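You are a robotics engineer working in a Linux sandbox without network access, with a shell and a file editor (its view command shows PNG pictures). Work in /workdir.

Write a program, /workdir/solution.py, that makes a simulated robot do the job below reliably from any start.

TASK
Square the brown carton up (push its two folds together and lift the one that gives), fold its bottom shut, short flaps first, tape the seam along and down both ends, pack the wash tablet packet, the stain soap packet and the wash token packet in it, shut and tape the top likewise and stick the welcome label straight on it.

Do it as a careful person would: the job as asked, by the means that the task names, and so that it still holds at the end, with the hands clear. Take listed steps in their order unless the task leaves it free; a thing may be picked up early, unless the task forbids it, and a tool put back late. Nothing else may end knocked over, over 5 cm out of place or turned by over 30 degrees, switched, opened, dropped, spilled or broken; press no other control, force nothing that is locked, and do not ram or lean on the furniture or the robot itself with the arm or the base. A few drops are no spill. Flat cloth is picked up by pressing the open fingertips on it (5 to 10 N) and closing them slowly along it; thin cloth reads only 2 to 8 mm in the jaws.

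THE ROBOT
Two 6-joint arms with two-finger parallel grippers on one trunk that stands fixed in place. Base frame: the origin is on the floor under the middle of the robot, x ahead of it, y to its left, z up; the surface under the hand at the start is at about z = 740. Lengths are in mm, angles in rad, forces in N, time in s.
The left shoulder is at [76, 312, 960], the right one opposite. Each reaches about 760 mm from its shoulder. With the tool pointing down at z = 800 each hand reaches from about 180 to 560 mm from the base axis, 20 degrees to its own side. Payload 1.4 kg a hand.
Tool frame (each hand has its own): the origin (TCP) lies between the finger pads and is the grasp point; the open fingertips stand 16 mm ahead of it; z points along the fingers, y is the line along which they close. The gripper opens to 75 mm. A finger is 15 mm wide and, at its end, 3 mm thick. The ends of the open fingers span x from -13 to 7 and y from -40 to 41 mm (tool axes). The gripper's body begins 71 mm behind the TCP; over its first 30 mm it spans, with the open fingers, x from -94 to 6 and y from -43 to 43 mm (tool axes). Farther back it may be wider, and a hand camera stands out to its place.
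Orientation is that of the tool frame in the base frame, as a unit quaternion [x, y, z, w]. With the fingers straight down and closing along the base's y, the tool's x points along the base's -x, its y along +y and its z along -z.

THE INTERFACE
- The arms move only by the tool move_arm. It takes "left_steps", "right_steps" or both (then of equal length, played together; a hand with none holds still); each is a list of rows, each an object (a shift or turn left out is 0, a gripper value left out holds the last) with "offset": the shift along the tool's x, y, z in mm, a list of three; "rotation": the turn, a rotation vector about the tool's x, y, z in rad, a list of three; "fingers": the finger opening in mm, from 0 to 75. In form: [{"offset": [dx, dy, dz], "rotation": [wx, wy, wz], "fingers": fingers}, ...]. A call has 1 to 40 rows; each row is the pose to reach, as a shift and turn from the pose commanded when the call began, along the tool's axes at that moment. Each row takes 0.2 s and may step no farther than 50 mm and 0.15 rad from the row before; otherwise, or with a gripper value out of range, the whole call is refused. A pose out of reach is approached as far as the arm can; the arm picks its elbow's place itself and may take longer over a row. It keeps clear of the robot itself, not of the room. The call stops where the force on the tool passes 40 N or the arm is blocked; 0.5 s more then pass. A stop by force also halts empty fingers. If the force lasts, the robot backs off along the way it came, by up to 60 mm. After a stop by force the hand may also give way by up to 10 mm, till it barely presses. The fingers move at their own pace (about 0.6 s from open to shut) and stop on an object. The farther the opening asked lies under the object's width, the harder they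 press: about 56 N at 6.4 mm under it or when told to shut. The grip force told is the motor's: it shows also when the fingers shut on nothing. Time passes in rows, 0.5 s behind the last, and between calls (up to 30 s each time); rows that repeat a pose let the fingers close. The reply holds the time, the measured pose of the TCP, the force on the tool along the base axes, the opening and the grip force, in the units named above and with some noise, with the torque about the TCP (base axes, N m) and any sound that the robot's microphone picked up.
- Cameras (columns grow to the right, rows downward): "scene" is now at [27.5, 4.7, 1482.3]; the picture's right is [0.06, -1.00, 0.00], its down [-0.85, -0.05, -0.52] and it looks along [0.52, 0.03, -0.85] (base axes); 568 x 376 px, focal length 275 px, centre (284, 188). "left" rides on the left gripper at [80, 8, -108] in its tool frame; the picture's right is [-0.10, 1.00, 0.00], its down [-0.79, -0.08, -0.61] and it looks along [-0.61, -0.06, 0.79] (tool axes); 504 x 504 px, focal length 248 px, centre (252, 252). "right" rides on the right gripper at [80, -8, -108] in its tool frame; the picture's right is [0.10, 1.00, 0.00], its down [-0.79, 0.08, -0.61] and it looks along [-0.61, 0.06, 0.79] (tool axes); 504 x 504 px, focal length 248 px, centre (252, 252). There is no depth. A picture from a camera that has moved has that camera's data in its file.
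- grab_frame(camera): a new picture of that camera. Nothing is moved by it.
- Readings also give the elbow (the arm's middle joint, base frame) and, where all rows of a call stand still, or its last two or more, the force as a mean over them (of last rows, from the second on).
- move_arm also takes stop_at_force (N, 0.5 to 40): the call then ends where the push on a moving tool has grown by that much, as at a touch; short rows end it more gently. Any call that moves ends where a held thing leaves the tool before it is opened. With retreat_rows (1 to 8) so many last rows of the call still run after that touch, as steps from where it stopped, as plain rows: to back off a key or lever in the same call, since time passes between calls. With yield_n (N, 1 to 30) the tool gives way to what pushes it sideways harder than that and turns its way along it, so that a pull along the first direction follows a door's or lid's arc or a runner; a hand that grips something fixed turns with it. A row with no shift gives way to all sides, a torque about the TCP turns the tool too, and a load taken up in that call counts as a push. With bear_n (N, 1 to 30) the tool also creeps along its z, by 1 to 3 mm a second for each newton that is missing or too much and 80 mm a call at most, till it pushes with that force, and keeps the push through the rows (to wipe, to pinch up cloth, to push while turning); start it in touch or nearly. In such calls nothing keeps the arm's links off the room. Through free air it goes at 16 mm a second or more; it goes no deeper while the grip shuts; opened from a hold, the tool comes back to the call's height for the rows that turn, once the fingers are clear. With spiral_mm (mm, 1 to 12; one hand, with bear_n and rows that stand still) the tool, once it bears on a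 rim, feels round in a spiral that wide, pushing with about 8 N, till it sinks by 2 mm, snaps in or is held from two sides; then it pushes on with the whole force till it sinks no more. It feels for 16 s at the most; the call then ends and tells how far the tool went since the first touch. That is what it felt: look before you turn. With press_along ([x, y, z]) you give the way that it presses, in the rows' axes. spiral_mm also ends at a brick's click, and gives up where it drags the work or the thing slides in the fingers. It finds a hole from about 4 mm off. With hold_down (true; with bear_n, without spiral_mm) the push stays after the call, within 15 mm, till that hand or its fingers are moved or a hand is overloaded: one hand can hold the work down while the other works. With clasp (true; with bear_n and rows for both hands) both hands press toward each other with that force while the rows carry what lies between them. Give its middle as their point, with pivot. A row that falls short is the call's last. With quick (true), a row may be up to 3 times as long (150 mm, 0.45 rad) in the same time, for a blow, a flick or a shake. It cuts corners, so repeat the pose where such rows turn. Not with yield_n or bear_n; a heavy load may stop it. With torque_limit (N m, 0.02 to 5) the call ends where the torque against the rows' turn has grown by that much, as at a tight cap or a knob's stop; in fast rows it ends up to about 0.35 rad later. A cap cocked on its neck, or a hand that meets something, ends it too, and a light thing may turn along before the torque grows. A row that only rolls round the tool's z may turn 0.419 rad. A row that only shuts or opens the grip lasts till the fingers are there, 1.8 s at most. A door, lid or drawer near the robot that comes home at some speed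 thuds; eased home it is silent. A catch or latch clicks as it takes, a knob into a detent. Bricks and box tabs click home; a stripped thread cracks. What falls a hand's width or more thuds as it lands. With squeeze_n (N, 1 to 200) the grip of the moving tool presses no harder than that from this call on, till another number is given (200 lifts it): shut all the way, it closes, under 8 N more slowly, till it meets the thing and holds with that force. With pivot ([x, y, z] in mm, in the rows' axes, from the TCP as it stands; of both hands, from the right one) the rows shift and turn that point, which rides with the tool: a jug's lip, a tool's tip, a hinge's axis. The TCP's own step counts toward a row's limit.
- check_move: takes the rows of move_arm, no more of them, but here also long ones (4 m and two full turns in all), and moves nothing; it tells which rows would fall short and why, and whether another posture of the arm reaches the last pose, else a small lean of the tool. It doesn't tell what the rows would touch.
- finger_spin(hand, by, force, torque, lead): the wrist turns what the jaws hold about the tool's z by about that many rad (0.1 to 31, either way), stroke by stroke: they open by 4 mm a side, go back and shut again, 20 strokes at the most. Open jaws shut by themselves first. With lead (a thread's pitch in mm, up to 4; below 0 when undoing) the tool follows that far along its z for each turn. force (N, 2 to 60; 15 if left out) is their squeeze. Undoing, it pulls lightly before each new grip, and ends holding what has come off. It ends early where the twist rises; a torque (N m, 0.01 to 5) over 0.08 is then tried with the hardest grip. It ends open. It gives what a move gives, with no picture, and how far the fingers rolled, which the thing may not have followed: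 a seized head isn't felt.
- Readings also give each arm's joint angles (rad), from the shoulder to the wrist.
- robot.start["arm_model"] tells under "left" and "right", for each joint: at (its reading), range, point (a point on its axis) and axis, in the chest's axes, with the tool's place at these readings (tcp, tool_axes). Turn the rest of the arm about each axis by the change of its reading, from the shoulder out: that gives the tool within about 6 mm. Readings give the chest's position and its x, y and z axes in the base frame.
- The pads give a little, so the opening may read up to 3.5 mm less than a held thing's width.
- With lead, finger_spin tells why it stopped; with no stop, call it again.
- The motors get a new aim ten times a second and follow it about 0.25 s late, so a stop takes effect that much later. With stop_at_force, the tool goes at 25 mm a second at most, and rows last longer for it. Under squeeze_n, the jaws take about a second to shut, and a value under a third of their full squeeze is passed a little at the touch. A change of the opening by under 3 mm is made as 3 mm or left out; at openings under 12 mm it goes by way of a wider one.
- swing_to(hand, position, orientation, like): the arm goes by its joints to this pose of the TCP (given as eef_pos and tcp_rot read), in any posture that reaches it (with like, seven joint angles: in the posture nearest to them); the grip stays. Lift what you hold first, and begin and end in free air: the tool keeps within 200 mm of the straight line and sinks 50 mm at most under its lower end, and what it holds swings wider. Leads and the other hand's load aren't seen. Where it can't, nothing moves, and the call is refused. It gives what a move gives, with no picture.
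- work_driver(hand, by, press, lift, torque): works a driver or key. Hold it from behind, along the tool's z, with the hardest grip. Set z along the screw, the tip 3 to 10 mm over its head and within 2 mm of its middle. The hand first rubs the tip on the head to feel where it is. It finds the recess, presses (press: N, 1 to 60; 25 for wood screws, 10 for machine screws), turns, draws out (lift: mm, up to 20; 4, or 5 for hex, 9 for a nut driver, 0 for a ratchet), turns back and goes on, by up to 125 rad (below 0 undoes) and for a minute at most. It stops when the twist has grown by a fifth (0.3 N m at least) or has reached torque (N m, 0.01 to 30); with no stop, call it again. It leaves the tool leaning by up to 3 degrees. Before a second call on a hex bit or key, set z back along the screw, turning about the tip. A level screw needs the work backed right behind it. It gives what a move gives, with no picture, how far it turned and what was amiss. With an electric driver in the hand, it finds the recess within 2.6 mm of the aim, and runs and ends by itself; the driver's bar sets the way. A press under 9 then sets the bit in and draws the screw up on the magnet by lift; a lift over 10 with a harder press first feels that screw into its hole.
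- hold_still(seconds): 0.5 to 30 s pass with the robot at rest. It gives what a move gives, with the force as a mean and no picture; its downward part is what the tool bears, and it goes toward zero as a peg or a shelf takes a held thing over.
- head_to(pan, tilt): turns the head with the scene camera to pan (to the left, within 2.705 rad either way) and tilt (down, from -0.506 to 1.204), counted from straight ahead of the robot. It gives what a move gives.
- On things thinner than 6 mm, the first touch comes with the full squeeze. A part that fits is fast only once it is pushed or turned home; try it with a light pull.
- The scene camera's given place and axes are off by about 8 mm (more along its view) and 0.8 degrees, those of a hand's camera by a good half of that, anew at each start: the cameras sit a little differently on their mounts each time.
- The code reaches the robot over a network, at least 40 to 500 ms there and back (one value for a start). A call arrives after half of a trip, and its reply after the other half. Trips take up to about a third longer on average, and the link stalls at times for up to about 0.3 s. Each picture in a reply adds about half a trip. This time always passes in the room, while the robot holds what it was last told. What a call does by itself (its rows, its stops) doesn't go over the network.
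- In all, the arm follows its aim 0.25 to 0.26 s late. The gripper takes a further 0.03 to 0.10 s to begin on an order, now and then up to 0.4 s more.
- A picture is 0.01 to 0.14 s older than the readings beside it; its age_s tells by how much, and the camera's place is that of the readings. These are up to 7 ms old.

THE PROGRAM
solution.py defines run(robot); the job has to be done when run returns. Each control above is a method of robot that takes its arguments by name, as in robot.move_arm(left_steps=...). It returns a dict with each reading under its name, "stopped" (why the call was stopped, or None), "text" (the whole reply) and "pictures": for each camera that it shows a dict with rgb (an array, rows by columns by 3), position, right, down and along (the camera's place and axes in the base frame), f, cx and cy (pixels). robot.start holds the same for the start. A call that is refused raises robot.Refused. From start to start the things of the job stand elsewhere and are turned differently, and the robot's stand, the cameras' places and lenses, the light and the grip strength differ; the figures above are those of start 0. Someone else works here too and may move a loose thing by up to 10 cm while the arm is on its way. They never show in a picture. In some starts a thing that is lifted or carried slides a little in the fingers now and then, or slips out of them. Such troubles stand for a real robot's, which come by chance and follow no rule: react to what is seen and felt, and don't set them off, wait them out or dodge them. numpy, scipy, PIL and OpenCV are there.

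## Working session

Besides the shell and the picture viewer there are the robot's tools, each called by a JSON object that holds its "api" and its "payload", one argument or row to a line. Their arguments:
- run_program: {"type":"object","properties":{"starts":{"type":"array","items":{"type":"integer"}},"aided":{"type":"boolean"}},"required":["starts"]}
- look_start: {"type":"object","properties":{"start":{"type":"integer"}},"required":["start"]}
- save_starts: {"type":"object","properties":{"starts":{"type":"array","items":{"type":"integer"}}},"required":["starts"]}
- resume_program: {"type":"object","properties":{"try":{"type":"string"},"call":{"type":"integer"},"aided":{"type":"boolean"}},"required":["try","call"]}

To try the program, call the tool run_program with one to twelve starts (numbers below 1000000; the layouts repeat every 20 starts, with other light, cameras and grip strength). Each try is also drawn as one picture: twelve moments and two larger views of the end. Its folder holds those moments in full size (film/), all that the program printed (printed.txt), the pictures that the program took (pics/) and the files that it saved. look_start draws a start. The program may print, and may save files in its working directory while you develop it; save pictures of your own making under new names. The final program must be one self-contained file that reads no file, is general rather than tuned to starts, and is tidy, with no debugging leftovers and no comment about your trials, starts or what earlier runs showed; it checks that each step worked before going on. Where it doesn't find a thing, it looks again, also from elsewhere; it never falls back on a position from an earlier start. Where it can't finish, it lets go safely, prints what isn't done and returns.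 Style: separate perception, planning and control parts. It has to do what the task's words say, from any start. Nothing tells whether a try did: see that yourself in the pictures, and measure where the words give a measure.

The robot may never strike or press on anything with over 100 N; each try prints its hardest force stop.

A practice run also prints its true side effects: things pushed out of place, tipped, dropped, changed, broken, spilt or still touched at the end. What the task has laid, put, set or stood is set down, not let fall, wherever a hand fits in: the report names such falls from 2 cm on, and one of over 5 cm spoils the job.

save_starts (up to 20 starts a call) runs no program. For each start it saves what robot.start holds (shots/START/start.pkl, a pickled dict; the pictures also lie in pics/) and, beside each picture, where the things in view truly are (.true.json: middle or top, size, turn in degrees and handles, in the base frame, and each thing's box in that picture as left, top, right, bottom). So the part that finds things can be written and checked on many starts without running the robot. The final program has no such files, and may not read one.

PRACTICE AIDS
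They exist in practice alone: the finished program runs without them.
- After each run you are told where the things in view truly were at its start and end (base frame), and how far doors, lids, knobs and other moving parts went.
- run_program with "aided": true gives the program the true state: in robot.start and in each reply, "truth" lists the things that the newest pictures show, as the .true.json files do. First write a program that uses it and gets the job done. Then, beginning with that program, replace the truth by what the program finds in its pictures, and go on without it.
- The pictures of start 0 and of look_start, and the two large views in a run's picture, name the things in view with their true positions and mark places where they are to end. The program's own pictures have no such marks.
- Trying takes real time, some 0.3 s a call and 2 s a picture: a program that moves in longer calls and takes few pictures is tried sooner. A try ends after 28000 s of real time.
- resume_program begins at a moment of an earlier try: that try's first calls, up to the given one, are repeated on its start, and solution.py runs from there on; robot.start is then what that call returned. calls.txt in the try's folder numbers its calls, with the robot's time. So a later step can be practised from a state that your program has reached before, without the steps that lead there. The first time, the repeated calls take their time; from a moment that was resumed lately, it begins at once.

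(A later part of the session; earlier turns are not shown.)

```bash
cd /workdir; wc -l src/*.py; cat dev/steps.txt; ls dev | head -100
```

```text
   146 src/a_geometry.py
   126 src/b_arm.py
   136 src/c_things.py
   181 src/d_outlines.py
    72 src/e_calibration.py
   189 src/f_finders.py
   223 src/h_planning.py
   213 src/i_moves.py
    77 src/j_stations.py
   198 src/m_control.py
    80 src/n_stroke.py
    81 src/p_eyes.py
    99 src/r_job.py
    55 src/s_packets.py
   210 src/t_carton.py
    78 src/u_tape.py
     4 src/w_run.py
  2168 total
plan clear_packets slide_flat square_up stand_up crosswise fold_short_flaps lengthwise fold_long_flap,job.left fold_long_flap,job.right fetch_gun hold_flaps_down tape lay_gun_down ends2:1 turn_over crosswise:2 pack,TABLETS pack,SOAP pack,TOKENS fold_short_flaps:2 lengthwise:2 fold_long_flap,job.left:2 fold_long_flap,job.right:2 fetch_gun:2 hold_flaps_down:2 tape:2 lay_gun_down:2 ends2 return_gun
base.py
c1.py
crop.py
d.sh
dbg.py
e1.py
ed.py
extra.py
g1.py
g2.py
ge.sh
go.sh
k
k1.py
l.sh
last.sh
lay.py
mk.sh
mont.py
old
p1.py
p2.py
p3.py
p4.py
r.sh
steps.bak
steps.txt
t.py
v1.py
v2.py
v3.py
v4.py
v5.py
v6.py
v7.py
v8.py
v9.py
x0.py
x1.py
```

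```bash
cd /workdir; cat src/a_*.py src/b_*.py src/c_*.py
```

```text
"""Make up a flat carton, pack three packets in it, tape it shut and label it.

The file has four parts: models (geometry, arms, things), perception, planning and control, and the job itself.
Lengths are in mm, forces in N; poses are 4 x 4 matrices in the base frame unless said otherwise.
"""
import copy
import functools
import itertools
import re

import cv2
import numpy as np
from scipy import ndimage, optimize
from scipy.spatial import ConvexHull
from scipy.spatial.transform import Rotation

# ======================================================================================================================
# Models: geometry
# ======================================================================================================================

EX, EY, EZ = np.eye(3)
DEG = np.pi / 180
HERE = np.eye(4)


class Trouble(Exception):
    """A step could not be done."""


def unit(v):
    v = np.asarray(v, float)
    return v / np.linalg.norm(v, axis=-1, keepdims=True)


def wrap(angle, period=2 * np.pi):
    return (angle + period / 2) % period - period / 2


def shift(x, y=None, z=None):
    """Pose that only shifts; takes one vector (or an array of them) or three numbers."""
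    p = np.asarray(x, float) if y is None else np.stack(np.broadcast_arrays(x, y, z), -1)
    T = np.tile(np.eye(4), p.shape[:-1] + (1, 1))
    T[..., :3, 3] = p
    return T


def turn(axis, angle):
    """Pose that only turns, about an axis through the origin; the angle may be an array."""
    v = np.asarray(axis, float) * np.asarray(angle, float)[..., None]
    T = np.tile(np.eye(4), v.shape[:-1] + (1, 1))
    T[..., :3, :3] = Rotation.from_rotvec(v.reshape(-1, 3)).as_matrix().reshape(v.shape + (3,))
    return T


def frame(origin, z, x):
    """Pose with its z along z and its x as near to x as it can be."""
    z = unit(z)
    x = unit(x - z * np.sum(x * z, -1, keepdims=True))
    origin, x, z = np.broadcast_arrays(np.asarray(origin, float), x, z)
    T = shift(origin)
    T[..., :3, :3] = np.stack([x, np.cross(z, x), z], -1)
    return T


def flat_pose(x, y, z, yaw):
    return shift(x, y, z) @ turn(EZ, yaw)


def twist(x):
    """Pose from a shift and a rotation vector."""
    return shift(x[:3]) @ turn(x[3:6], 1.0)


def inv(T):
    return np.linalg.inv(T)


def place(T):
    return T[..., :3, 3]


def yaw_of(T):
    return np.arctan2(T[..., 1, 0], T[..., 0, 0])


def moved_to(T, p):
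    return shift(np.asarray(p, float) - place(T)) @ T


def carry(T, points):
    """Points given in the frame T, in the frame that T is given in."""
    points = np.asarray(points, float)
    if points.ndim == 1:
        return T[..., :3, :3] @ points + place(T)
    return points @ np.swapaxes(T[..., :3, :3], -1, -2) + T[..., None, :3, 3]


def rotvec(T):
    R = T[..., :3, :3]
    return Rotation.from_matrix(R.reshape(-1, 3, 3)).as_rotvec().reshape(R.shape[:-1])


def blend(A, B, u):
    """The poses at the fractions u of the straight way from A to B."""
    u = np.asarray(u, float)
    T = A @ turn(rotvec(inv(A) @ B), u)
    return moved_to(T, place(A) + u[..., None] * (place(B) - place(A)))


def gap_between(A, B):
    """Distance and angle between two poses."""
    return np.linalg.norm(place(A) - place(B), axis=-1), np.linalg.norm(rotvec(inv(A) @ B), axis=-1)


class Block:
    """A box-shaped solid with its middle at a pose."""

    def __init__(self, pose, size, name=""):
        self.pose, self.half, self.name = pose, np.asarray(size, float) / 2, name

    def carried(self, T):
        return Block(T @ self.pose, 2 * self.half, self.name)

    def grown(self, by):
        return Block(self.pose, 2 * (self.half + by), self.name)

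    def distance(self, points):
        d = np.abs((points - place(self.pose)) @ self.pose[:3, :3]) - self.half
        return np.linalg.norm(np.maximum(d, 0), axis=-1) + np.minimum(d.max(-1), 0)

    def corners(self):
        return carry(self.pose, np.array(list(itertools.product((-1, 1), repeat=3))) * self.half)

    def balls(self, spacing=25):
        """Rows of x, y, z, radius that sample the surface."""
        lines = [np.linspace(-h, h, int(2 * h / spacing) + 2) for h in self.half]
        p = np.stack(np.meshgrid(*lines), -1).reshape(-1, 3)
        p = p[(np.abs(p) > self.half - 1e-6).any(1)]
        return np.c_[carry(self.pose, p), np.zeros(len(p))]


def carry_balls(T, balls):
    p = carry(T, balls[:, :3])
    return np.concatenate([p, np.broadcast_to(balls[:, 3:], p.shape[:-1] + (1,))], -1)


# ======================================================================================================================
# Models: the arms
# ======================================================================================================================

DOWN = turn(EY, np.pi)
TIP = shift(0, 0, 16)                       # the fingertips in the tool frame
WRIST = np.array([-44, 0, -166.3])          # where the last two axes meet, in the tool frame
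UPPER_ARM, FOREARM, FOREARM_BEND, WRIST_LINK = 264.0, np.hypot(245, 60), np.arctan2(60, 245), 74.0
JOINT_LOW = np.array([-2.583, -1.536, 0.035, -1.536, 0.035, -2.059])
JOINT_HIGH = np.array([3.019, 2.059, 3.054, 1.536, 3.107, 2.059])
JOINT_STIFFNESS = np.array([80, 80, 80, 10, 10, 10]) * 1000.0      # N mm / rad
OPEN = 75.0
NOTHING = np.zeros((0, 4))


def joint_margin(q):
    """How far (rad) a posture is from the joints' stops, from stretching the elbow and from folding the hand to the arm."""
    return np.min([np.minimum(q - JOINT_LOW, JOINT_HIGH - q).min(-1), (q[..., 2] - FOREARM_BEND - 0.25) / 2,
                   3.7 - q[..., 2] - q[..., 3]], 0)


def within_limits(q, margin=0.02):
    q = np.clip(q, JOINT_LOW + margin, JOINT_HIGH - margin)
    q[..., 2] = np.maximum(q[..., 2], FOREARM_BEND + 0.15 + 3 * margin)
    return q


def finger_balls(opening):
    """Points on the two wedge-shaped fingers, in the tool frame."""
    level, back, thick = [-45, -42, -32, -27, -20, -5, 16], [-98, -98, -68, -58, -45, -28, -7], [36, 34, 28, 25, 20, 10, 3]
    rows = []
    for z in (16, 8, 0, -8, -17, -26, -34, -42):
        x0, t = np.interp(z, level, back), np.interp(z, level, thick)
        for x in np.linspace(x0, 7, int((7 - x0) / 20) + 2):
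            rows += [(x, s * (opening / 2 + y), z, 0) for s in (-1, 1) for y in ((0, t) if opening > 8 else (t,))]
    return np.array(rows)


class Arm:
    """One arm: where its links lie for given joint readings, and what is known of its present state."""
    holding, grip = None, HERE      # the thing in its fingers, and the tool's pose in that thing's frame

    def __init__(self, name):
        self.name, self.side = name, 1 if name == "left" else -1
        self.base, self.zero = shift(60, 300 * self.side, 960), np.zeros(6)     # zero: true joint angles less readings
        self.camera = np.eye(4)                                                 # the hand's camera in the tool frame
        self.q, self.width, self.other = np.zeros(6), OPEN, None

    def links(self, q):
        """Frames at the six joints and at the TCP."""
        s, q = self.side, np.moveaxis(q + self.zero, -1, 0)
        steps = [self.base @ turn(EZ, -s * q[0]), shift(20, 0, 0) @ turn(EY, q[1]),
                 shift(0, 0, UPPER_ARM) @ turn(EY, q[2] - np.pi / 2), shift(245, 0, 60) @ turn(EY, q[3] - np.pi / 2),
                 shift(0, 0, -WRIST_LINK) @ turn(EX, s * (q[4] - np.pi / 2)), turn(EZ, s * q[5]), DOWN @ shift(-WRIST)]
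        return list(itertools.accumulate(steps, np.matmul))

    def pose(self, q=None):
        return self.links(self.q if q is None else q)[-1]

    def tip(self):
        return place(self.pose() @ TIP)

    def joints(self, T):
        """Joint readings for tool poses; the elbow is stretched where the arm is too short."""
        T = inv(self.base) @ T
        w = carry(T, WRIST)
        azimuth = np.arctan2(w[..., 1], w[..., 0])
        R = turn(EZ, -azimuth) @ T @ DOWN
        sway = np.arcsin(np.clip(-R[..., 1, 2], -1, 1))
        pitch, roll = np.arctan2(R[..., 0, 2], R[..., 2, 2]), np.arctan2(R[..., 1, 0], R[..., 1, 1])
        out = np.hypot(w[..., 0], w[..., 1]) - 20 + WRIST_LINK * np.sin(pitch)
        up = w[..., 2] + WRIST_LINK * np.cos(pitch)
        bend = np.arccos(np.clip((out ** 2 + up ** 2 - UPPER_ARM ** 2 - FOREARM ** 2) / (2 * UPPER_ARM * FOREARM), -1, 1))
        shoulder = np.arctan2(out, up) - np.arctan2(FOREARM * np.sin(bend), UPPER_ARM + FOREARM * np.cos(bend))
        elbow, s = bend + FOREARM_BEND, self.side
        return np.stack([-s * azimuth, shoulder, elbow, wrap(pitch + np.pi - shoulder - elbow),
                         s * sway + np.pi / 2, s * roll], -1) - self.zero

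    def margin(self, T):
        return joint_margin(self.joints(T))

    def strain(self, q, force, at):
        """By how much the soft joints give while the tool point `at` exerts the force."""
        links, s = self.links(q), self.side
        axes = np.stack([L[..., :3, :3] @ a for L, a in zip(links, [-s * EZ, EY, EY, EY, s * EX, s * EZ])], -2)
        levers = carry(links[6], at)[..., None, :] - np.stack([place(L) for L in links[:6]], -2)
        return np.sum(axes * np.cross(levers, np.asarray(force, float)[..., None, :]), -1) / JOINT_STIFFNESS

    def sag(self, q):
        """By how much the joints give under the weight of what the hand holds."""
        return self.strain(q, self.holding.weight * EZ, place(inv(self.grip))) if self.holding else 0.0

    def pressing(self, T, force, at=place(TIP)):
        """The command under which the arm rests at T while its tool point `at` exerts the force."""
        q = self.joints(T)
        return self.pose(q + self.strain(q, force, at))

    def hand_balls(self, opening=None, load=None):
        """Fingers, rack, motor, camera and load as rows of x, y, z, radius in the tool frame."""
        opening = self.width if opening is None else opening
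        if load is None:
            load = carry_balls(inv(self.grip), self.holding.hull()) if self.holding else NOTHING
        half = 31 + 0.375 * opening
        rack = [(x, y, -58, 16) for x in np.linspace(-82, -9, 4) for y in np.linspace(-half, half, 5)]
        body = [(x, y, -86, 16) for x in (-78, -44, -10) for y in (-26, 0, 26)]
        motor = [(-44, 0, z, 31) for z in np.linspace(-100, -170, 4)]
        camera = [(x, 8 * self.side, z, r) for x, z, r in ((84, -120, 22), (56, -112, 14), (32, -104, 14), (10, -100, 14))]
        return np.r_[finger_balls(opening), rack + body + motor + camera, load]

    def balls(self, q=None, hand=None):
        """Hand, wrist and forearm in a posture, as balls in the base frame."""
        links = self.links(self.q if q is None else q)
        forearm = np.array([(x, 0, 60 * min(1, x / 70), 36) for x in (0, 60, 120, 180, 245)])
        wrist = np.array([(0, 0, 0, 42), (35, 0, -40, 34), (50, 0, -74, 33), (78, 0, -74, 33)], float)
        return np.concatenate([carry_balls(links[6], self.hand_balls() if hand is None else hand),
                               carry_balls(links[3], wrist), carry_balls(links[2], forearm)], -2)

    def hiding(self):
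        """Balls that cover all of the arm that may be in a camera's way."""
        links, balls = self.links(self.q), self.balls()
        upper = np.array([(0, 0, z, 44) for z in np.linspace(-20, UPPER_ARM, 8)])
        fore = np.array([(x, 0, 60 * min(1, x / 70), 40) for x in (30, 90, 150, 210)])
        balls[:, 3] = np.maximum(balls[:, 3] + 4, 11)
        return np.r_[balls, carry_balls(links[1], upper), carry_balls(links[2], fore)]


# ======================================================================================================================
# Models: the things of the job
# ======================================================================================================================

TABLE = 740.0
LONG, SHORT, BOARD, FLAP = 220.0, 150.0, 3.0, 75.0          # the carton's walls and flaps
LONG_HINGE, SHORT_HINGE = 50.7, 46.7                        # the flaps' creases, from the middle of the walls
ON_FLAPS, ON_BOTTOM = LONG_HINGE + FLAP + 0.7, LONG_HINGE + 2.0     # height of the middle of a standing carton
FLOOR = BOARD / 2 - SHORT_HINGE                             # its inside floor, from that middle


def carton_blocks(pose, corner=np.pi / 2, upper=0, lower=0):
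    """Walls and flaps of the carton, whose frame has x along the seam and z along the tube.

    `corner` is the angle between its walls; `upper` and `lower` tell how far the flaps are folded in, going round
    from the long one at +y to the short one at +x.
    """
    c, s = SHORT / 2 * np.cos(corner), SHORT / 2 * np.sin(corner)
    folds = np.array([[-LONG / 2 - c, s, 0], [LONG / 2 - c, s, 0], [LONG / 2 + c, -s, 0], [-LONG / 2 + c, -s, 0]])
    blocks = []
    for i in range(4):
        a, b = folds[i], folds[(i + 1) % 4]
        length, hinge = np.linalg.norm(b - a), (LONG_HINGE, SHORT_HINGE)[i % 2]
        wall = pose @ frame((a + b) / 2, EZ, b - a) @ shift(0, BOARD / 2, 0)
        blocks.append(Block(wall, (length, BOARD, 2 * hinge), "wall"))
        for up, angles, end in ((1, upper, "upper"), (-1, lower, "lower")):
            flap = wall @ shift(0, 0, up * hinge) @ turn(EX, up * np.resize(angles, 4)[i]) @ shift(0, 0, up * (FLAP / 2 + 0.7))
            blocks.append(Block(flap, (length - 6, BOARD, FLAP), end + " flap"))
    return blocks


ROBOT_BLOCKS = [Block(shift(0, 0, 725), (310, 870, 250), "trunk"), Block(shift(-55, 0, 1150), (100, 90, 700), "neck"),
                Block(shift(55, 300, 925), (100, 100, 160), "shoulder"), Block(shift(55, -300, 925), (100, 100, 160), "shoulder")]
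TABLE_BLOCK = Block(shift(700, 0, TABLE - 50), (1100, 2000, 100), "table")


class Thing:
    """A thing that rests on the table: its visible blocks, their colours and the height of its frame."""
    doubt = ()          # how uncertain the numbers of its shape are, if it has any
    weight = 0.0

    def __init__(self, name, level, colours, parts, bulk=None, period=np.pi):
        self.name, self.level, self.colours, self.period = name, level, colours, period
        self.parts, self.bulk = parts, bulk or parts        # parts are fitted to pictures; bulk is kept clear of
        self.size = 2 * parts[0].half

    def outline(self, pose, change=()):
        return [b.carried(pose) for b in self.parts]

    def blocks(self, pose):
        return [b.carried(pose) for b in self.bulk]

    def balls(self):
        return np.concatenate([b.balls(35) for b in self.bulk])

    def hull(self):
        """Balls that stand for it while it is carried."""
        return self.balls()

    def reshape(self, change):
        """Take over a change of shape that a fit has found."""


class Carton(Thing):
    """The carton. Its frame lies on the table under its middle, with x along the long walls."""
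    name, level, colours, period = "carton", TABLE, ["card", "tape"], np.pi

    def __init__(self, stance="lying", corner=2, upper=0):
        self.stance = stance                                        # "lying", "on flaps" or "on bottom"
        self.shape = np.r_[corner, np.resize(upper, 4)] * DEG       # angle between the walls, folds of the upper flaps
        self.doubt = np.full(5, 1e-3)

    def expect(self, corner=None, long=None, short=None):
        """Note what angles a step should have left, each as (degrees, give or take)."""
        for where, told in (([0], corner), ([1, 3], long), ([2, 4], short)):
            if told:
                self.shape[where], self.doubt[where] = told[0] * DEG, told[1] * DEG

    def middle(self, corner=None):
        """Its own frame (x along the seam, z along the tube) from the frame on the table."""
        if self.stance == "lying":
            return shift(0, 0, BOARD + SHORT / 2 * np.sin(self.shape[0] if corner is None else corner)) @ turn(EX, -np.pi / 2)
        return shift(0, 0, ON_FLAPS if self.stance == "on flaps" else ON_BOTTOM)

    def outline(self, pose, change=()):
        shape = self.shape + (change if len(change) else 0)
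        return carton_blocks(pose @ self.middle(shape[0]), shape[0], shape[1:], np.pi / 2 * (self.stance == "on bottom"))

    def reshape(self, change):
        self.shape, self.doubt = self.shape + change, np.minimum(self.doubt, 3 * DEG)

    def flat(self):
        return self.shape[0] < 12 * DEG

    blocks = outline
    parts = bulk = property(lambda self: self.outline(np.eye(4)))


class Packet(Thing):
    weight, squeeze = 1.0, 14.0

    def __init__(self, name, colour, size):
        super().__init__(name, TABLE + size[2] / 2, [colour], [Block(np.eye(4), size)])
        self.width, self.opening = size[1], min(OPEN, size[1] + 22)


TABLETS, SOAP, TOKENS = PACKETS = [Packet("wash tablet packet", "blue", (88, 54, 36)), Packet("stain soap packet", "green", (84, 50, 30)),
                                   Packet("wash token packet", "yellow", (62, 34, 30))]
LEAFLET = Thing("leaflet", TABLE, ["white"], [Block(turn(EY, 29.5 * DEG) @ shift(2, 0, 152), (4, 420, 304))], period=2 * np.pi)
LEAFLET.bulk = [Block(turn(EY, 29.5 * DEG) @ shift(30, 0, 152), (60, 420, 304))]

# The label's frame has y along its length, toward the back of the feeder over whose front it hangs.
LABEL = Thing("label", TABLE + 75, ["white"], [Block(np.eye(4), (76, 114, 0.6))])
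FEEDER_BLOCK = Block(shift(0, 26, -38), (120, 118, 75))
LABEL.bulk = LABEL.parts + [FEEDER_BLOCK]


class Gun(Thing):
    """The tape gun. Its frame lies at the middle of its outline: x toward the head, y toward the side of the roll."""
    weight, squeeze, width, opening = 4.7, 200.0, 22.0, 60.0

    def __init__(self):
        handle, roll = Block(shift(-92, -16, 0), (120, self.width, 30)), shift(35, 10, 0)
        rim = [Block(roll @ turn(EZ, k * np.pi / 6) @ shift(42, 0, 0), (20, 27, 48)) for k in range(12)]
        super().__init__("tape gun", TABLE + 29, ["tape", "red"], [handle, Block(roll, (68, 68, 44))] + rim,
                         [handle, Block(roll, (100, 100, 56)), Block(shift(110, -32, 0), (78, 60, 58))], 2 * np.pi)

    def hull(self):
        return np.array([(x, -18, 0, 17) for x in (-140, -110, -80)]
                        + [(35 + 28 * np.cos(a), 10 + 28 * np.sin(a), 0, 30) for a in np.arange(8) * np.pi / 4]
                        + [(x, y, z, 14) for x, y in ((135, -48), (112, -24), (85, -40), (85, -5)) for z in (-15, 15)])


GUN, ROLLER, ROLLER_RADIUS = Gun(), np.array([135, -48, 0.0]), 12.0
```

```bash
cd /workdir; cat src/d_*.py src/e_*.py src/f_*.py
```

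```text
# ======================================================================================================================
# Perception: fitting outlines to pictures
# ======================================================================================================================


def tone(rgb):
    """Brightness, redness and yellowness on scales that light and shade only shift."""
    r, g, b = np.moveaxis(np.log(rgb + 12), -1, 0)
    return np.stack([0.2 * (r + g + b), r - g, g - b], -1)


class View:
    """A picture, the pose of its camera (x right, y down, z along) and the robot's parts that may hide things."""

    def __init__(self, picture, pose, hiding):
        self.pose = pose
        self.hiding = hiding[np.linalg.norm(hiding[:, :3] - place(pose), axis=1) > hiding[:, 3] + 25]
        self.f, self.centre = picture["f"], np.array([picture["cx"], picture["cy"]]) - 0.5
        self.raw = np.ascontiguousarray(picture["rgb"], np.uint8)
        self.rgb = cv2.GaussianBlur(self.raw.astype(np.float32), (0, 0), 0.7)
        self.size = np.array(self.rgb.shape[1::-1])

    def put(self, pose):
        """Correct the camera's pose."""
        self.hiding, self.pose = carry_balls(pose @ inv(self.pose), self.hiding), pose

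    def project(self, points, pose=None):
        p = carry(inv(self.pose if pose is None else pose), points)
        return self.f * p[..., :2] / np.maximum(p[..., 2:], 1.0) + self.centre

    def rays(self, pixels):
        pixels = np.asarray(pixels, float)
        return np.concatenate([(pixels - self.centre) / self.f, np.ones_like(pixels[..., :1])], -1)

    def on_level(self, pixels, z):
        """Where the rays through pixels meet a level plane."""
        rays = self.rays(pixels) @ self.pose[:3, :3].T
        return place(self.pose) + rays * (z - self.pose[2, 3]) / np.minimum(rays[..., 2:], -1e-3)

    def tones(self):
        return tone(self.rgb)

    def hidden(self):
        """Mask of the pixels that the robot may cover."""
        mask = np.zeros(self.size[::-1], np.uint8)
        p = carry(inv(self.pose), self.hiding[:, :3])
        for pixel, ball, radius in zip(self.project(self.hiding[:, :3]), p, self.hiding[:, 3]):
            if ball[2] > radius and np.abs(pixel).max() < 2000:
                size = self.f * radius / ball[2] * (np.linalg.norm(ball) / ball[2]) ** 0.5
                cv2.circle(mask, pixel.round().astype(int).tolist(), int(size), 1, -1)
        return mask > 0

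    def sample(self, image, pixels):
        uv = np.asarray(pixels, np.float32).reshape(len(pixels), -1, 2)
        found = cv2.remap(np.asarray(image, np.float32), uv[..., 0], uv[..., 1], cv2.INTER_LINEAR, borderMode=cv2.BORDER_REPLICATE)
        return found.reshape(np.shape(pixels)[:-1] + image.shape[2:])

    def shows(self, points, blocks=(), pose=None, border=4):
        """Which points lie in the picture, hidden neither by the robot nor by the blocks."""
        pose = self.pose if pose is None else pose
        uv, eye = self.project(points, pose), place(pose)
        seen = ((uv > border) & (uv < self.size - border)).all(-1) & ((points - eye) @ pose[:3, 2] > 20)
        reach = np.linalg.norm(points - eye, axis=-1)
        balls = carry(pose @ inv(self.pose), self.hiding[:, :3]) - eye
        depth = unit(points - eye) @ balls.T
        seen &= ~(((balls ** 2).sum(1) - depth ** 2 < self.hiding[:, 3] ** 2) & (depth > 0) & (depth < reach[:, None])).any(1)
        return seen & ~pierced(blocks, eye, points, 1 - 1.0 / reach)


def pierced(blocks, eye, points, until):
    """Which of the rays from the eye toward the points enter a block before the fraction `until` of their way."""
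    hit = np.zeros(len(points), bool)
    for block in blocks:
        start, way = carry(inv(block.pose), eye), (points - eye) @ block.pose[:3, :3] + 1e-9
        half = np.maximum(block.half - 0.1, 0.05)
        a, b = (-half - start) / way, (half - start) / way
        enter, leave = np.minimum(a, b).max(1), np.maximum(a, b).min(1)
        hit |= (enter < leave) & (enter < until) & (leave > 0)
    return hit


def rim_points(block, eye, spacing):
    """Points on the edges that outline a block as seen from the eye, and the ways of those edges, in its own frame."""
    eye, points, ways = carry(inv(block.pose), eye), [], []
    for a in range(3):
        b, c = (a + 1) % 3, (a + 2) % 3
        count = int(2 * block.half[a] / spacing)
        for s, t in itertools.product((-1, 1), repeat=2):
            if count and (s * eye[b] > block.half[b]) != (t * eye[c] > block.half[c]):
                p = np.zeros((count, 3))
                p[:, a] = (np.arange(count) + 0.5 - count / 2) * 2 * block.half[a] / count
                p[:, b], p[:, c] = s * block.half[b], t * block.half[c]
                points.append(p)
                ways.append(np.tile(np.eye(3)[a], (count, 1)))
    return (np.concatenate(points), np.concatenate(ways)) if points else (np.zeros((0, 3)),) * 2


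class Outline:
    """Sample points on the visible edges of blocks in one view, and how edge-like the picture is across each."""

    def __init__(self, view, pose, blocks, behind, reach, spacing=6.0):
        self.view, eye = view, place(pose)
        rims = [rim_points(b, eye, max(4.0, spacing * np.linalg.norm(place(b.pose) - eye) / view.f)) for b in blocks]
        self.owner = np.concatenate([np.full(len(p), i) for i, (p, _) in enumerate(rims)])
        local, ways = (np.concatenate(part) for part in zip(*rims))
        self.local = local / np.array([b.half for b in blocks])[self.owner]
        poses = np.array([b.pose for b in blocks])[self.owner]
        points, ways = self.points(blocks), np.einsum("nij,nj->ni", poses[:, :3, :3], ways)
        out = unit(np.cross(points - eye, ways))
        out *= np.sign(np.sum(out * (points - place(poses)), 1))[:, None]
        keep = view.shows(points, list(blocks) + list(behind) + ROBOT_BLOCKS[:1], pose)
        self.owner, self.local, points, ways, out = (a[keep] for a in (self.owner, self.local, points, ways, out))
        self.pixels = view.project(points, pose)
        along = unit(view.project(points + ways, pose) - self.pixels + 1e-9)
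        self.normals = along[:, ::-1] * [1, -1]
        self.normals *= np.sign(np.sum(self.normals * (view.project(points + out, pose) - self.pixels), 1))[:, None]
        self.free = ~pierced(blocks, eye, points + 5 * out, 1.6)
        self.at = self.likely = np.zeros((0, 2 * reach + 1))
        if keep.any():
            steps = np.arange(-reach - 2, reach + 3)[:, None] * self.normals[:, None]
            rgb = np.mean([view.sample(view.rgb, (self.pixels + k * along)[:, None] + steps) for k in (-1.5, 0, 1.5)], 0)
            slope = np.linalg.norm(rgb[:, 2:] - rgb[:, :-2], axis=-1)
            before, here, after = slope[:, :-2], slope[:, 1:-1], slope[:, 2:]
            peak = (here >= before) & (here > after) & (here > 4)
            self.at = np.arange(-reach, reach + 1) + peak * (after - before) / (2 * np.maximum(2 * here - before - after, 1e-6))
            inner, outer = tone(rgb[:, :-4]), tone(rgb[:, 4:])
            contrast = np.sum((inner - outer) ** 2, -1)
            self.likely = peak * contrast / (contrast + 0.2 ** 2)

    def points(self, blocks):
        poses, halves = np.array([b.pose for b in blocks])[self.owner], np.array([b.half for b in blocks])[self.owner]
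        return np.einsum("nij,nj->ni", poses[:, :3, :3], self.local * halves) + place(poses)

    def offsets(self, blocks, pose):
        """How far the samples move across their edges when blocks and camera take other poses."""
        return np.sum((self.view.project(self.points(blocks), pose) - self.pixels) * self.normals, 1)


def fit_outline(views, model, spread, start=None, behind=(), rounds=4, tries=400):
    """Find the numbers x for which the edges of model(x) = (blocks, camera poses) lie on edges in the views.

    x is expected within `spread` of zero. Returns x, its information matrix and the share of the outline that was found.
    """
    spread = np.asarray(spread, float)
    x = np.zeros(len(spread)) if start is None else start / spread
    rng = np.random.default_rng(0)
    for n in range(rounds):
        searching = n == 0 and tries > 0
        reach = 40 if searching else 12 if n == 1 else 6
        blocks, poses = model(x * spread)
        outlines = [Outline(v, T, blocks, behind, reach) for v, T in zip(views, poses)]
        likely, at = np.concatenate([o.likely for o in outlines]), np.concatenate([o.at for o in outlines])
        if len(at) < 8:
            return x * spread, np.diag(spread ** -2), 0.0
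        weight = np.where(np.concatenate([o.free for o in outlines]), 1.0, 0.35)
        J = []
        for dx in 0.01 * np.eye(len(x)):
            blocks, poses = model((x + dx) * spread)
            J.append(100 * np.concatenate([o.offsets(blocks, T) for o, T in zip(outlines, poses)]))
        J = np.array(J).T
        best = np.argsort(-likely, 1)[:, :7 if searching else 3]
        likely, at = np.take_along_axis(likely, best, 1), np.take_along_axis(at, best, 1)
        steps = np.r_[np.zeros((1, len(x))), rng.normal(size=(tries if searching else 0, len(x))) - x]
        for blur in (6, 4, 3, 2, 1.5, 1) if searching else (3, 2, 1.2, 0.8, 0.8)[max(0, n - 1):]:
            for _ in range(3):
                miss = at - (steps @ J.T)[..., None]
                match = likely * np.exp(-0.5 * (miss / blur) ** 2)
                share = match / (match.sum(-1, keepdims=True) + 0.15) * weight[:, None] / (4 * blur ** 2)
                H = (J.T * share.sum(-1)[:, None, :]) @ J + np.eye(len(x))
                pull = (share * miss).sum(-1) @ J - (x + steps)
                steps = steps + np.linalg.solve(H, pull[..., None])[..., 0]
            score = match.max(-1) @ weight - ((x + steps) ** 2).sum(1)
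            order = np.argsort(-score)[:max(1, len(steps) // 3)]
            steps, H, match = steps[order], H[order], match[order]
        x = x + steps[0]
    found = np.sum((match[0].max(-1) > 0.15) & (weight == 1)) / max(8, np.sum(weight == 1))
    return x * spread, H[0] / np.outer(spread, spread), found


# ======================================================================================================================
# Perception: calibrating arms and cameras against each other
# ======================================================================================================================

ARM_DOUBT = np.r_[12, 8, 5, 0.01, 0.012, 0.002, 0.02, 0.03, 0.04, 0.07, 0.04, 0.07, 4, 4, 4, 0.008, 0.008, 0.008]
SCENE_DOUBT = np.r_[8, 8, 12, 0.015, 0.015, 0.015]


def told_pose(picture):
    return frame(picture["position"], np.array(picture["along"], float), np.array(picture["right"], float))


def adjusted(arm, errors):
    """The arm with other numbers for its base, its joints' zeros and its camera."""
    arm = copy.copy(arm)
    arm.base, arm.zero, arm.camera = arm.base @ twist(errors[:6]), arm.zero + errors[6:12], arm.camera @ twist(errors[12:])
    return arm


def features(view):
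    """Rays (camera frame) and descriptors of the distinctive spots of a picture, leaving out the robot."""
    grey = cv2.cvtColor(view.raw, cv2.COLOR_RGB2GRAY)
    spots, words = cv2.SIFT_create(1500, contrastThreshold=0.02, enable_precise_upscale=True).detectAndCompute(
        grey, np.uint8(~view.hidden))
    if len(spots) < 2:
        return np.zeros((2, 3)), np.zeros((2, 128))
    return view.rays(np.array([s.pt for s in spots])), np.sqrt(words / words.sum(1, keepdims=True))


def shared_spots(views):
    """For every spot that two views have in common: the two views' numbers and the two rays."""
    found, rows = [features(view) for view in views], []
    for i, j in itertools.combinations(range(len(views)), 2):
        if np.linalg.norm(place(views[i].pose) - place(views[j].pose)) > 50:
            alike = found[i][1] @ found[j][1].T
            second, first = np.sqrt(np.maximum(2 - 2 * np.partition(alike, -2, 1)[:, -2:], 0)).T
            mate = alike.argmax(1)
            for k in np.flatnonzero((first < 0.75 * second) & (alike.argmax(0)[mate] == np.arange(len(mate)))):
                rows.append((i, j, found[i][0][k], found[j][0][mate[k]]))
    return [np.array(column) for column in zip(*rows)]


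def calibrate(scene_views, hand_views, postures):
    """Errors of the scene camera and of each arm that make the rays to all shared spots meet.

    `hand_views` and `postures` are lists by arm. Also returns the share of the spots that agree with the result.
    """
    arms = list(hand_views)
    views = scene_views + [view for arm in arms for view in hand_views[arm]]
    i, j, ray_i, ray_j = shared_spots(views)
    doubt = np.r_[SCENE_DOUBT, ARM_DOUBT, ARM_DOUBT]

    def misses(x):
        trial = [adjusted(arm, errors) for arm, errors in zip(arms, np.reshape(x[6:], (2, -1)))]
        poses = np.concatenate([[view.pose @ twist(x[:6]) for view in scene_views]]
                               + [new.pose(np.array(postures[arm])) @ new.camera for arm, new in zip(arms, trial)])
        a, b = np.einsum("nij,nj->ni", poses[i, :3, :3], ray_i), np.einsum("nij,nj->ni", poses[j, :3, :3], ray_j)
        between = unit(place(poses[j]) - place(poses[i]))
        skew = np.sum(np.cross(between, unit(a)) * unit(b), 1)
        lever = np.hypot(np.linalg.norm(np.cross(between, unit(a)), axis=1), np.linalg.norm(np.cross(between, unit(b)), axis=1))
        return views[-1].f * skew / lever

    x = np.zeros(len(doubt))
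    for scale in (25, 15, 10, 6, 4, 2.5, 1.5, 1, 0.7, 0.5, 0.5, 0.5, 0.5):
        miss = misses(x * doubt)
        J = np.array([(misses((x + dx) * doubt) - miss) / 1e-3 for dx in 1e-3 * np.eye(len(x))]).T
        weight = 0.05 / (scale ** 2 + miss ** 2)
        x = x - np.linalg.solve(J.T * weight @ J + np.eye(len(x)), J.T @ (weight * miss) + x)
    x = x * doubt
    return twist(x[:6]), dict(zip(arms, np.reshape(x[6:], (2, -1)))), np.mean(np.abs(miss) < 1.5)


# ======================================================================================================================
# Perception: finding the things
# ======================================================================================================================

COLOURS = {     # least and greatest brightness, redness and yellowness
    "table": ((1.8, 0.42, -0.2), (2.7, 1.2, 0.14)), "card": ((2.2, -0.02, 0.15), (3.25, 0.25, 0.44)),
    "tape": ((2.2, 0.2, 0.47), (3.15, 0.75, 1.1)), "red": ((2.72, 0.55, -0.2), (3.2, 1.4, 0.2)),
    "white": ((3.05, -0.14, -0.14), (4, 0.09, 0.11)), "blue": ((1.8, -1.3, -1.4), (3.2, -0.28, -0.42)),
    "green": ((1.8, -1.5, 0.2), (3.2, -0.42, 1.1)), "yellow": ((2.3, -0.12, 0.72), (3.3, 0.17, 1.8))}


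def coloured(view, colours):
    return np.any([cv2.inRange(view.tones, *COLOURS[c]) for c in colours], 0) & ~view.hidden


def patches(mask, bridge=1):
    """The pixels of each connected patch of a mask, largest first; gaps of some pixels are bridged."""
    labels, _ = ndimage.label(cv2.dilate(np.uint8(mask), np.ones((bridge, bridge))))
    labels *= mask
    sizes = np.bincount(labels.ravel())[1:]
    return [np.argwhere(labels == k + 1)[:, ::-1] for k in np.argsort(-sizes)[:12] if sizes[k] >= 12]


def filled(view, pixels, mask=None):
    """Mask of the convex hull of some pixels, drawn into a given mask or a new one."""
    mask = np.zeros(view.size[::-1], np.uint8) if mask is None else mask
    return cv2.fillConvexPoly(mask, cv2.convexHull(np.int32(8 * np.clip(pixels, -3000, 3000))), 1, shift=3)


def silhouette(view, blocks):
    mask = np.zeros(view.size[::-1], np.uint8)
    for block in blocks:
        if (carry(inv(view.pose), block.corners())[:, 2] > 0).all():
            filled(view, view.project(block.corners()), mask)
    return mask > 0


def open_to_view(view, blocks):
    return ~view.hidden & ~silhouette(view, list(blocks) + ROBOT_BLOCKS[:1])


def find_table(view):
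    """Corners of the part of the table top that the view shows."""
    found = patches(ndimage.binary_opening(coloured(view, ["table"]), iterations=2), 3)
    if not found or len(found[0]) < 4000:
        raise Trouble("the table is not in sight")
    return cv2.convexHull(np.float32(view.on_level(found[0], TABLE)[:, :2]))[:, 0]


def inside(table, points):
    """How far points lie within the table's rim."""
    rim = ConvexHull(table).equations
    return -(np.asarray(points)[..., :2] @ rim[:, :2].T + rim[:, 2]).max(-1)


def overlaid(view, thing, patch, known, yaw, level):
    """Share of overlap and pose of a thing that is shifted, at one yaw, until its silhouette covers a patch best."""
    def middle(mask):
        moments = cv2.moments(np.uint8(mask))
        return np.array([moments["m10"], moments["m01"]]) / max(moments["m00"], 1)

    def drawn():
        return silhouette(view, thing.outline(pose)) & known

    centre = middle(patch)
    spot = view.on_level(centre, level)
    pose = flat_pose(*spot[:2], thing.level, yaw)
    for _ in range(2):
        mask = drawn()
        pose = shift(spot - view.on_level(middle(mask) if mask.any() else centre, level)) @ pose
    x, y, w, h = cv2.boundingRect(np.uint8(patch))
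    reach, window = 2 + max(w, h) // 6, np.s_[max(0, y - h // 2):y + h + h // 2, max(0, x - w // 2):x + w + w // 2]
    shifts = np.moveaxis(np.mgrid[-reach:reach + 1, -reach:reach + 1][::-1], 0, -1)
    common = cv2.matchTemplate(np.pad(np.float32(patch[window]), reach), np.float32(drawn()[window]), cv2.TM_CCORR)
    best = np.unravel_index(np.argmax(common - 0.5 * np.sum(shifts ** 2, -1)), common.shape)
    pose = shift(view.on_level(centre + shifts[best], level) - spot) @ pose
    mask = drawn()
    return (mask & patch).sum() / (mask | patch).sum(), pose


def rough_poses(view, thing, table, behind=()):
    """Poses at which a thing's silhouette covers a patch of its colours, each with the share of overlap; best first."""
    corners = np.concatenate([b.corners() for b in thing.parts])
    top = thing.level + corners[:, 2].max()
    space = np.array([(x, y, z) for x, y in table for z in (TABLE, top)])
    mask = coloured(view, thing.colours)
    if np.all(carry(inv(view.pose), space)[:, 2] > 0):
        mask &= filled(view, view.project(space)) > 0
    known = open_to_view(view, behind)
    scale = view.f / (view.pose[2, 3] - top + 100)
    if thing in PACKETS:
        near = ndimage.distance_transform_edt(~mask) < 8 * scale + 1
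        for pixels in patches(coloured(view, ["white"])):
            if len(pixels) < 5000 * scale ** 2 and near[pixels[:, 1], pixels[:, 0]].mean() > 0.1:
                mask[pixels[:, 1], pixels[:, 0]] = True
    found = []
    for pixels in patches(mask & known, 2 + int(scale * (20 if thing is GUN else 6 if thing in PACKETS else 0)))[:4]:
        patch = filled(view, pixels) > 0
        if len(thing.parts) > 1:
            patch[:] = False
            patch[pixels[:, 1], pixels[:, 0]] = True
        patch &= known
        tried = [overlaid(view, thing, patch, known, yaw, (thing.level + top) / 2) for yaw in np.arange(0, thing.period - 1e-3, 7.5 * DEG)]
        scores = np.array([score for score, _ in tried])
        found += [tried[k] for k in np.flatnonzero((scores >= np.roll(scores, 1)) & (scores > np.roll(scores, -1)))]
    return sorted([f for f in found if inside(table, place(f[1])) > -30], key=lambda f: -f[0])


def slid(pose, x):
    """A pose shifted over the table by x[0], x[1] and turned about the vertical through it by x[2]."""
    return moved_to(turn(EZ, x[2]) @ pose, place(pose) + [x[0], x[1], 0])


def refine(views, thing, pose, behind=()):
    """Fit a thing's outline to the views, from a pose nearby. Returns a mark up to 2, the pose and the change of shape."""
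    cameras = [view.pose for view in views]
    x, _, share = fit_outline(views, lambda x: (thing.outline(slid(pose, x), x[3:]), cameras), np.r_[8, 8, 0.12, thing.doubt],
                              None, behind, tries=150)
    right, seen = 0, 1
    for view in views:
        drawn = silhouette(view, thing.outline(slid(pose, x), x[3:])) & open_to_view(view, behind)
        right, seen = right + np.sum(drawn & ~coloured(view, ["table"])), seen + drawn.sum()
    return share + right / seen, slid(pose, x), x[3:]


def find(views, thing, table, behind=(), last=None):
    """Pose, change of shape and mark of a thing, which is sought by its colours and where it was last; None if not seen."""
    guesses = []
    if last is not None:
        spots = carry(last, thing.balls()[:, :3])
        views = sorted(views, key=lambda view: -view.shows(spots, behind).mean().round(1))
        guesses.append(last)
    rough = rough_poses(views[0], thing, table, behind)
    for overlap, pose in rough[:3]:
        if last is not None:
            pose = pose @ turn(EZ, wrap(yaw_of(pose) - yaw_of(last), thing.period) - yaw_of(pose) + yaw_of(last))
        elif isinstance(thing, Carton):
            pose = bottom_first(views[0], pose)
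        if overlap > max(0.3, rough[0][0] - 0.12) and not any(np.less(gap_between(pose, g), (12, 0.15)).all() for g in guesses):
            guesses.append(pose)
    mark, pose, change = max([refine(views, thing, pose, behind) for pose in guesses], key=lambda fit: fit[0], default=(0, 0, 0))
    return (pose, change, mark) if mark > 1.35 else None


def bottom_first(view, flat):
    """The flat carton's pose with x toward the fold that gives: its top layer is slit a short wall's width from the other."""
    def slit_darkness(pose):
        points = carry(pose, [((SHORT - LONG) / 2 + dx, y, 9) for dx in range(-14, 15, 2) for y in (-110, -90, -70, 70, 90, 110)])
        tones = tone(view.sample(view.rgb, view.project(points)))[:, 0].reshape(-1, 6)
        return (np.median(tones, 0) - tones.min(0)) @ view.shows(points, ROBOT_BLOCKS).reshape(-1, 6).all(0)
    return max((flat, flat @ turn(EZ, np.pi)), key=slit_darkness)


def roller_aside(view, lane, roller):
    """How far to the side of the lane the tape runs onto the gun's roller, whose place in the lane is roughly known."""
    across = np.arange(-60.0, 61)
    points = carry(lane, [(roller[0] + ROLLER_RADIUS - 0.4 * up, y, roller[2] + up) for up in range(0, 21, 4) for y in across])
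    taped = (view.sample(coloured(view, ["tape"]), view.project(points)) > 0.5).reshape(-1, len(across)).mean(0) > 0.3
    log('aside',''.join('.#'[int(t)] for t in taped))
    if not 25 < taped.sum() < 60:
        return roller[1]
    return across[taped].mean()


def level_frame(scene_view, hand_views, poses):
    """Settle heights and slopes, which rays alone leave open, by the things that lie on the table.

    Returns a correction of all poses, a further one of the scene camera, and the things' poses.
    """
    things, middle = list(poses), shift(450, 0, TABLE)

    def unpack(x):
        common = middle @ twist(np.r_[0, 0, x[:3], 0]) @ inv(middle)
        return common, twist(x[3:9]), {t: slid(poses[t], d) for t, d in zip(things, x[9:].reshape(-1, 3))}

    def model(x, count):
        common, camera, placed = unpack(x)
        cameras = [common @ v.pose for v in hand_views] + [common @ scene_view.pose @ camera]
        return [b for t in things for b in t.outline(placed[t])], cameras[:count]

    def together(y):
        return np.r_[y[:3], np.zeros(6), np.tile([y[3], y[4], 0], len(things))]

    rough, _, _ = fit_outline(hand_views, lambda y: model(together(y), len(hand_views)), [8, 0.015, 0.015, 5, 5], rounds=2, tries=100)
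    spread = np.r_[8, 0.015, 0.015, 5, 5, 8, 0.01, 0.01, 0.01, np.tile([8, 8, 0.1], len(things))]
    x, _, _ = fit_outline(hand_views + [scene_view], lambda x: model(x, None), spread, together(rough), rounds=4, tries=30)
    return unpack(x)
```

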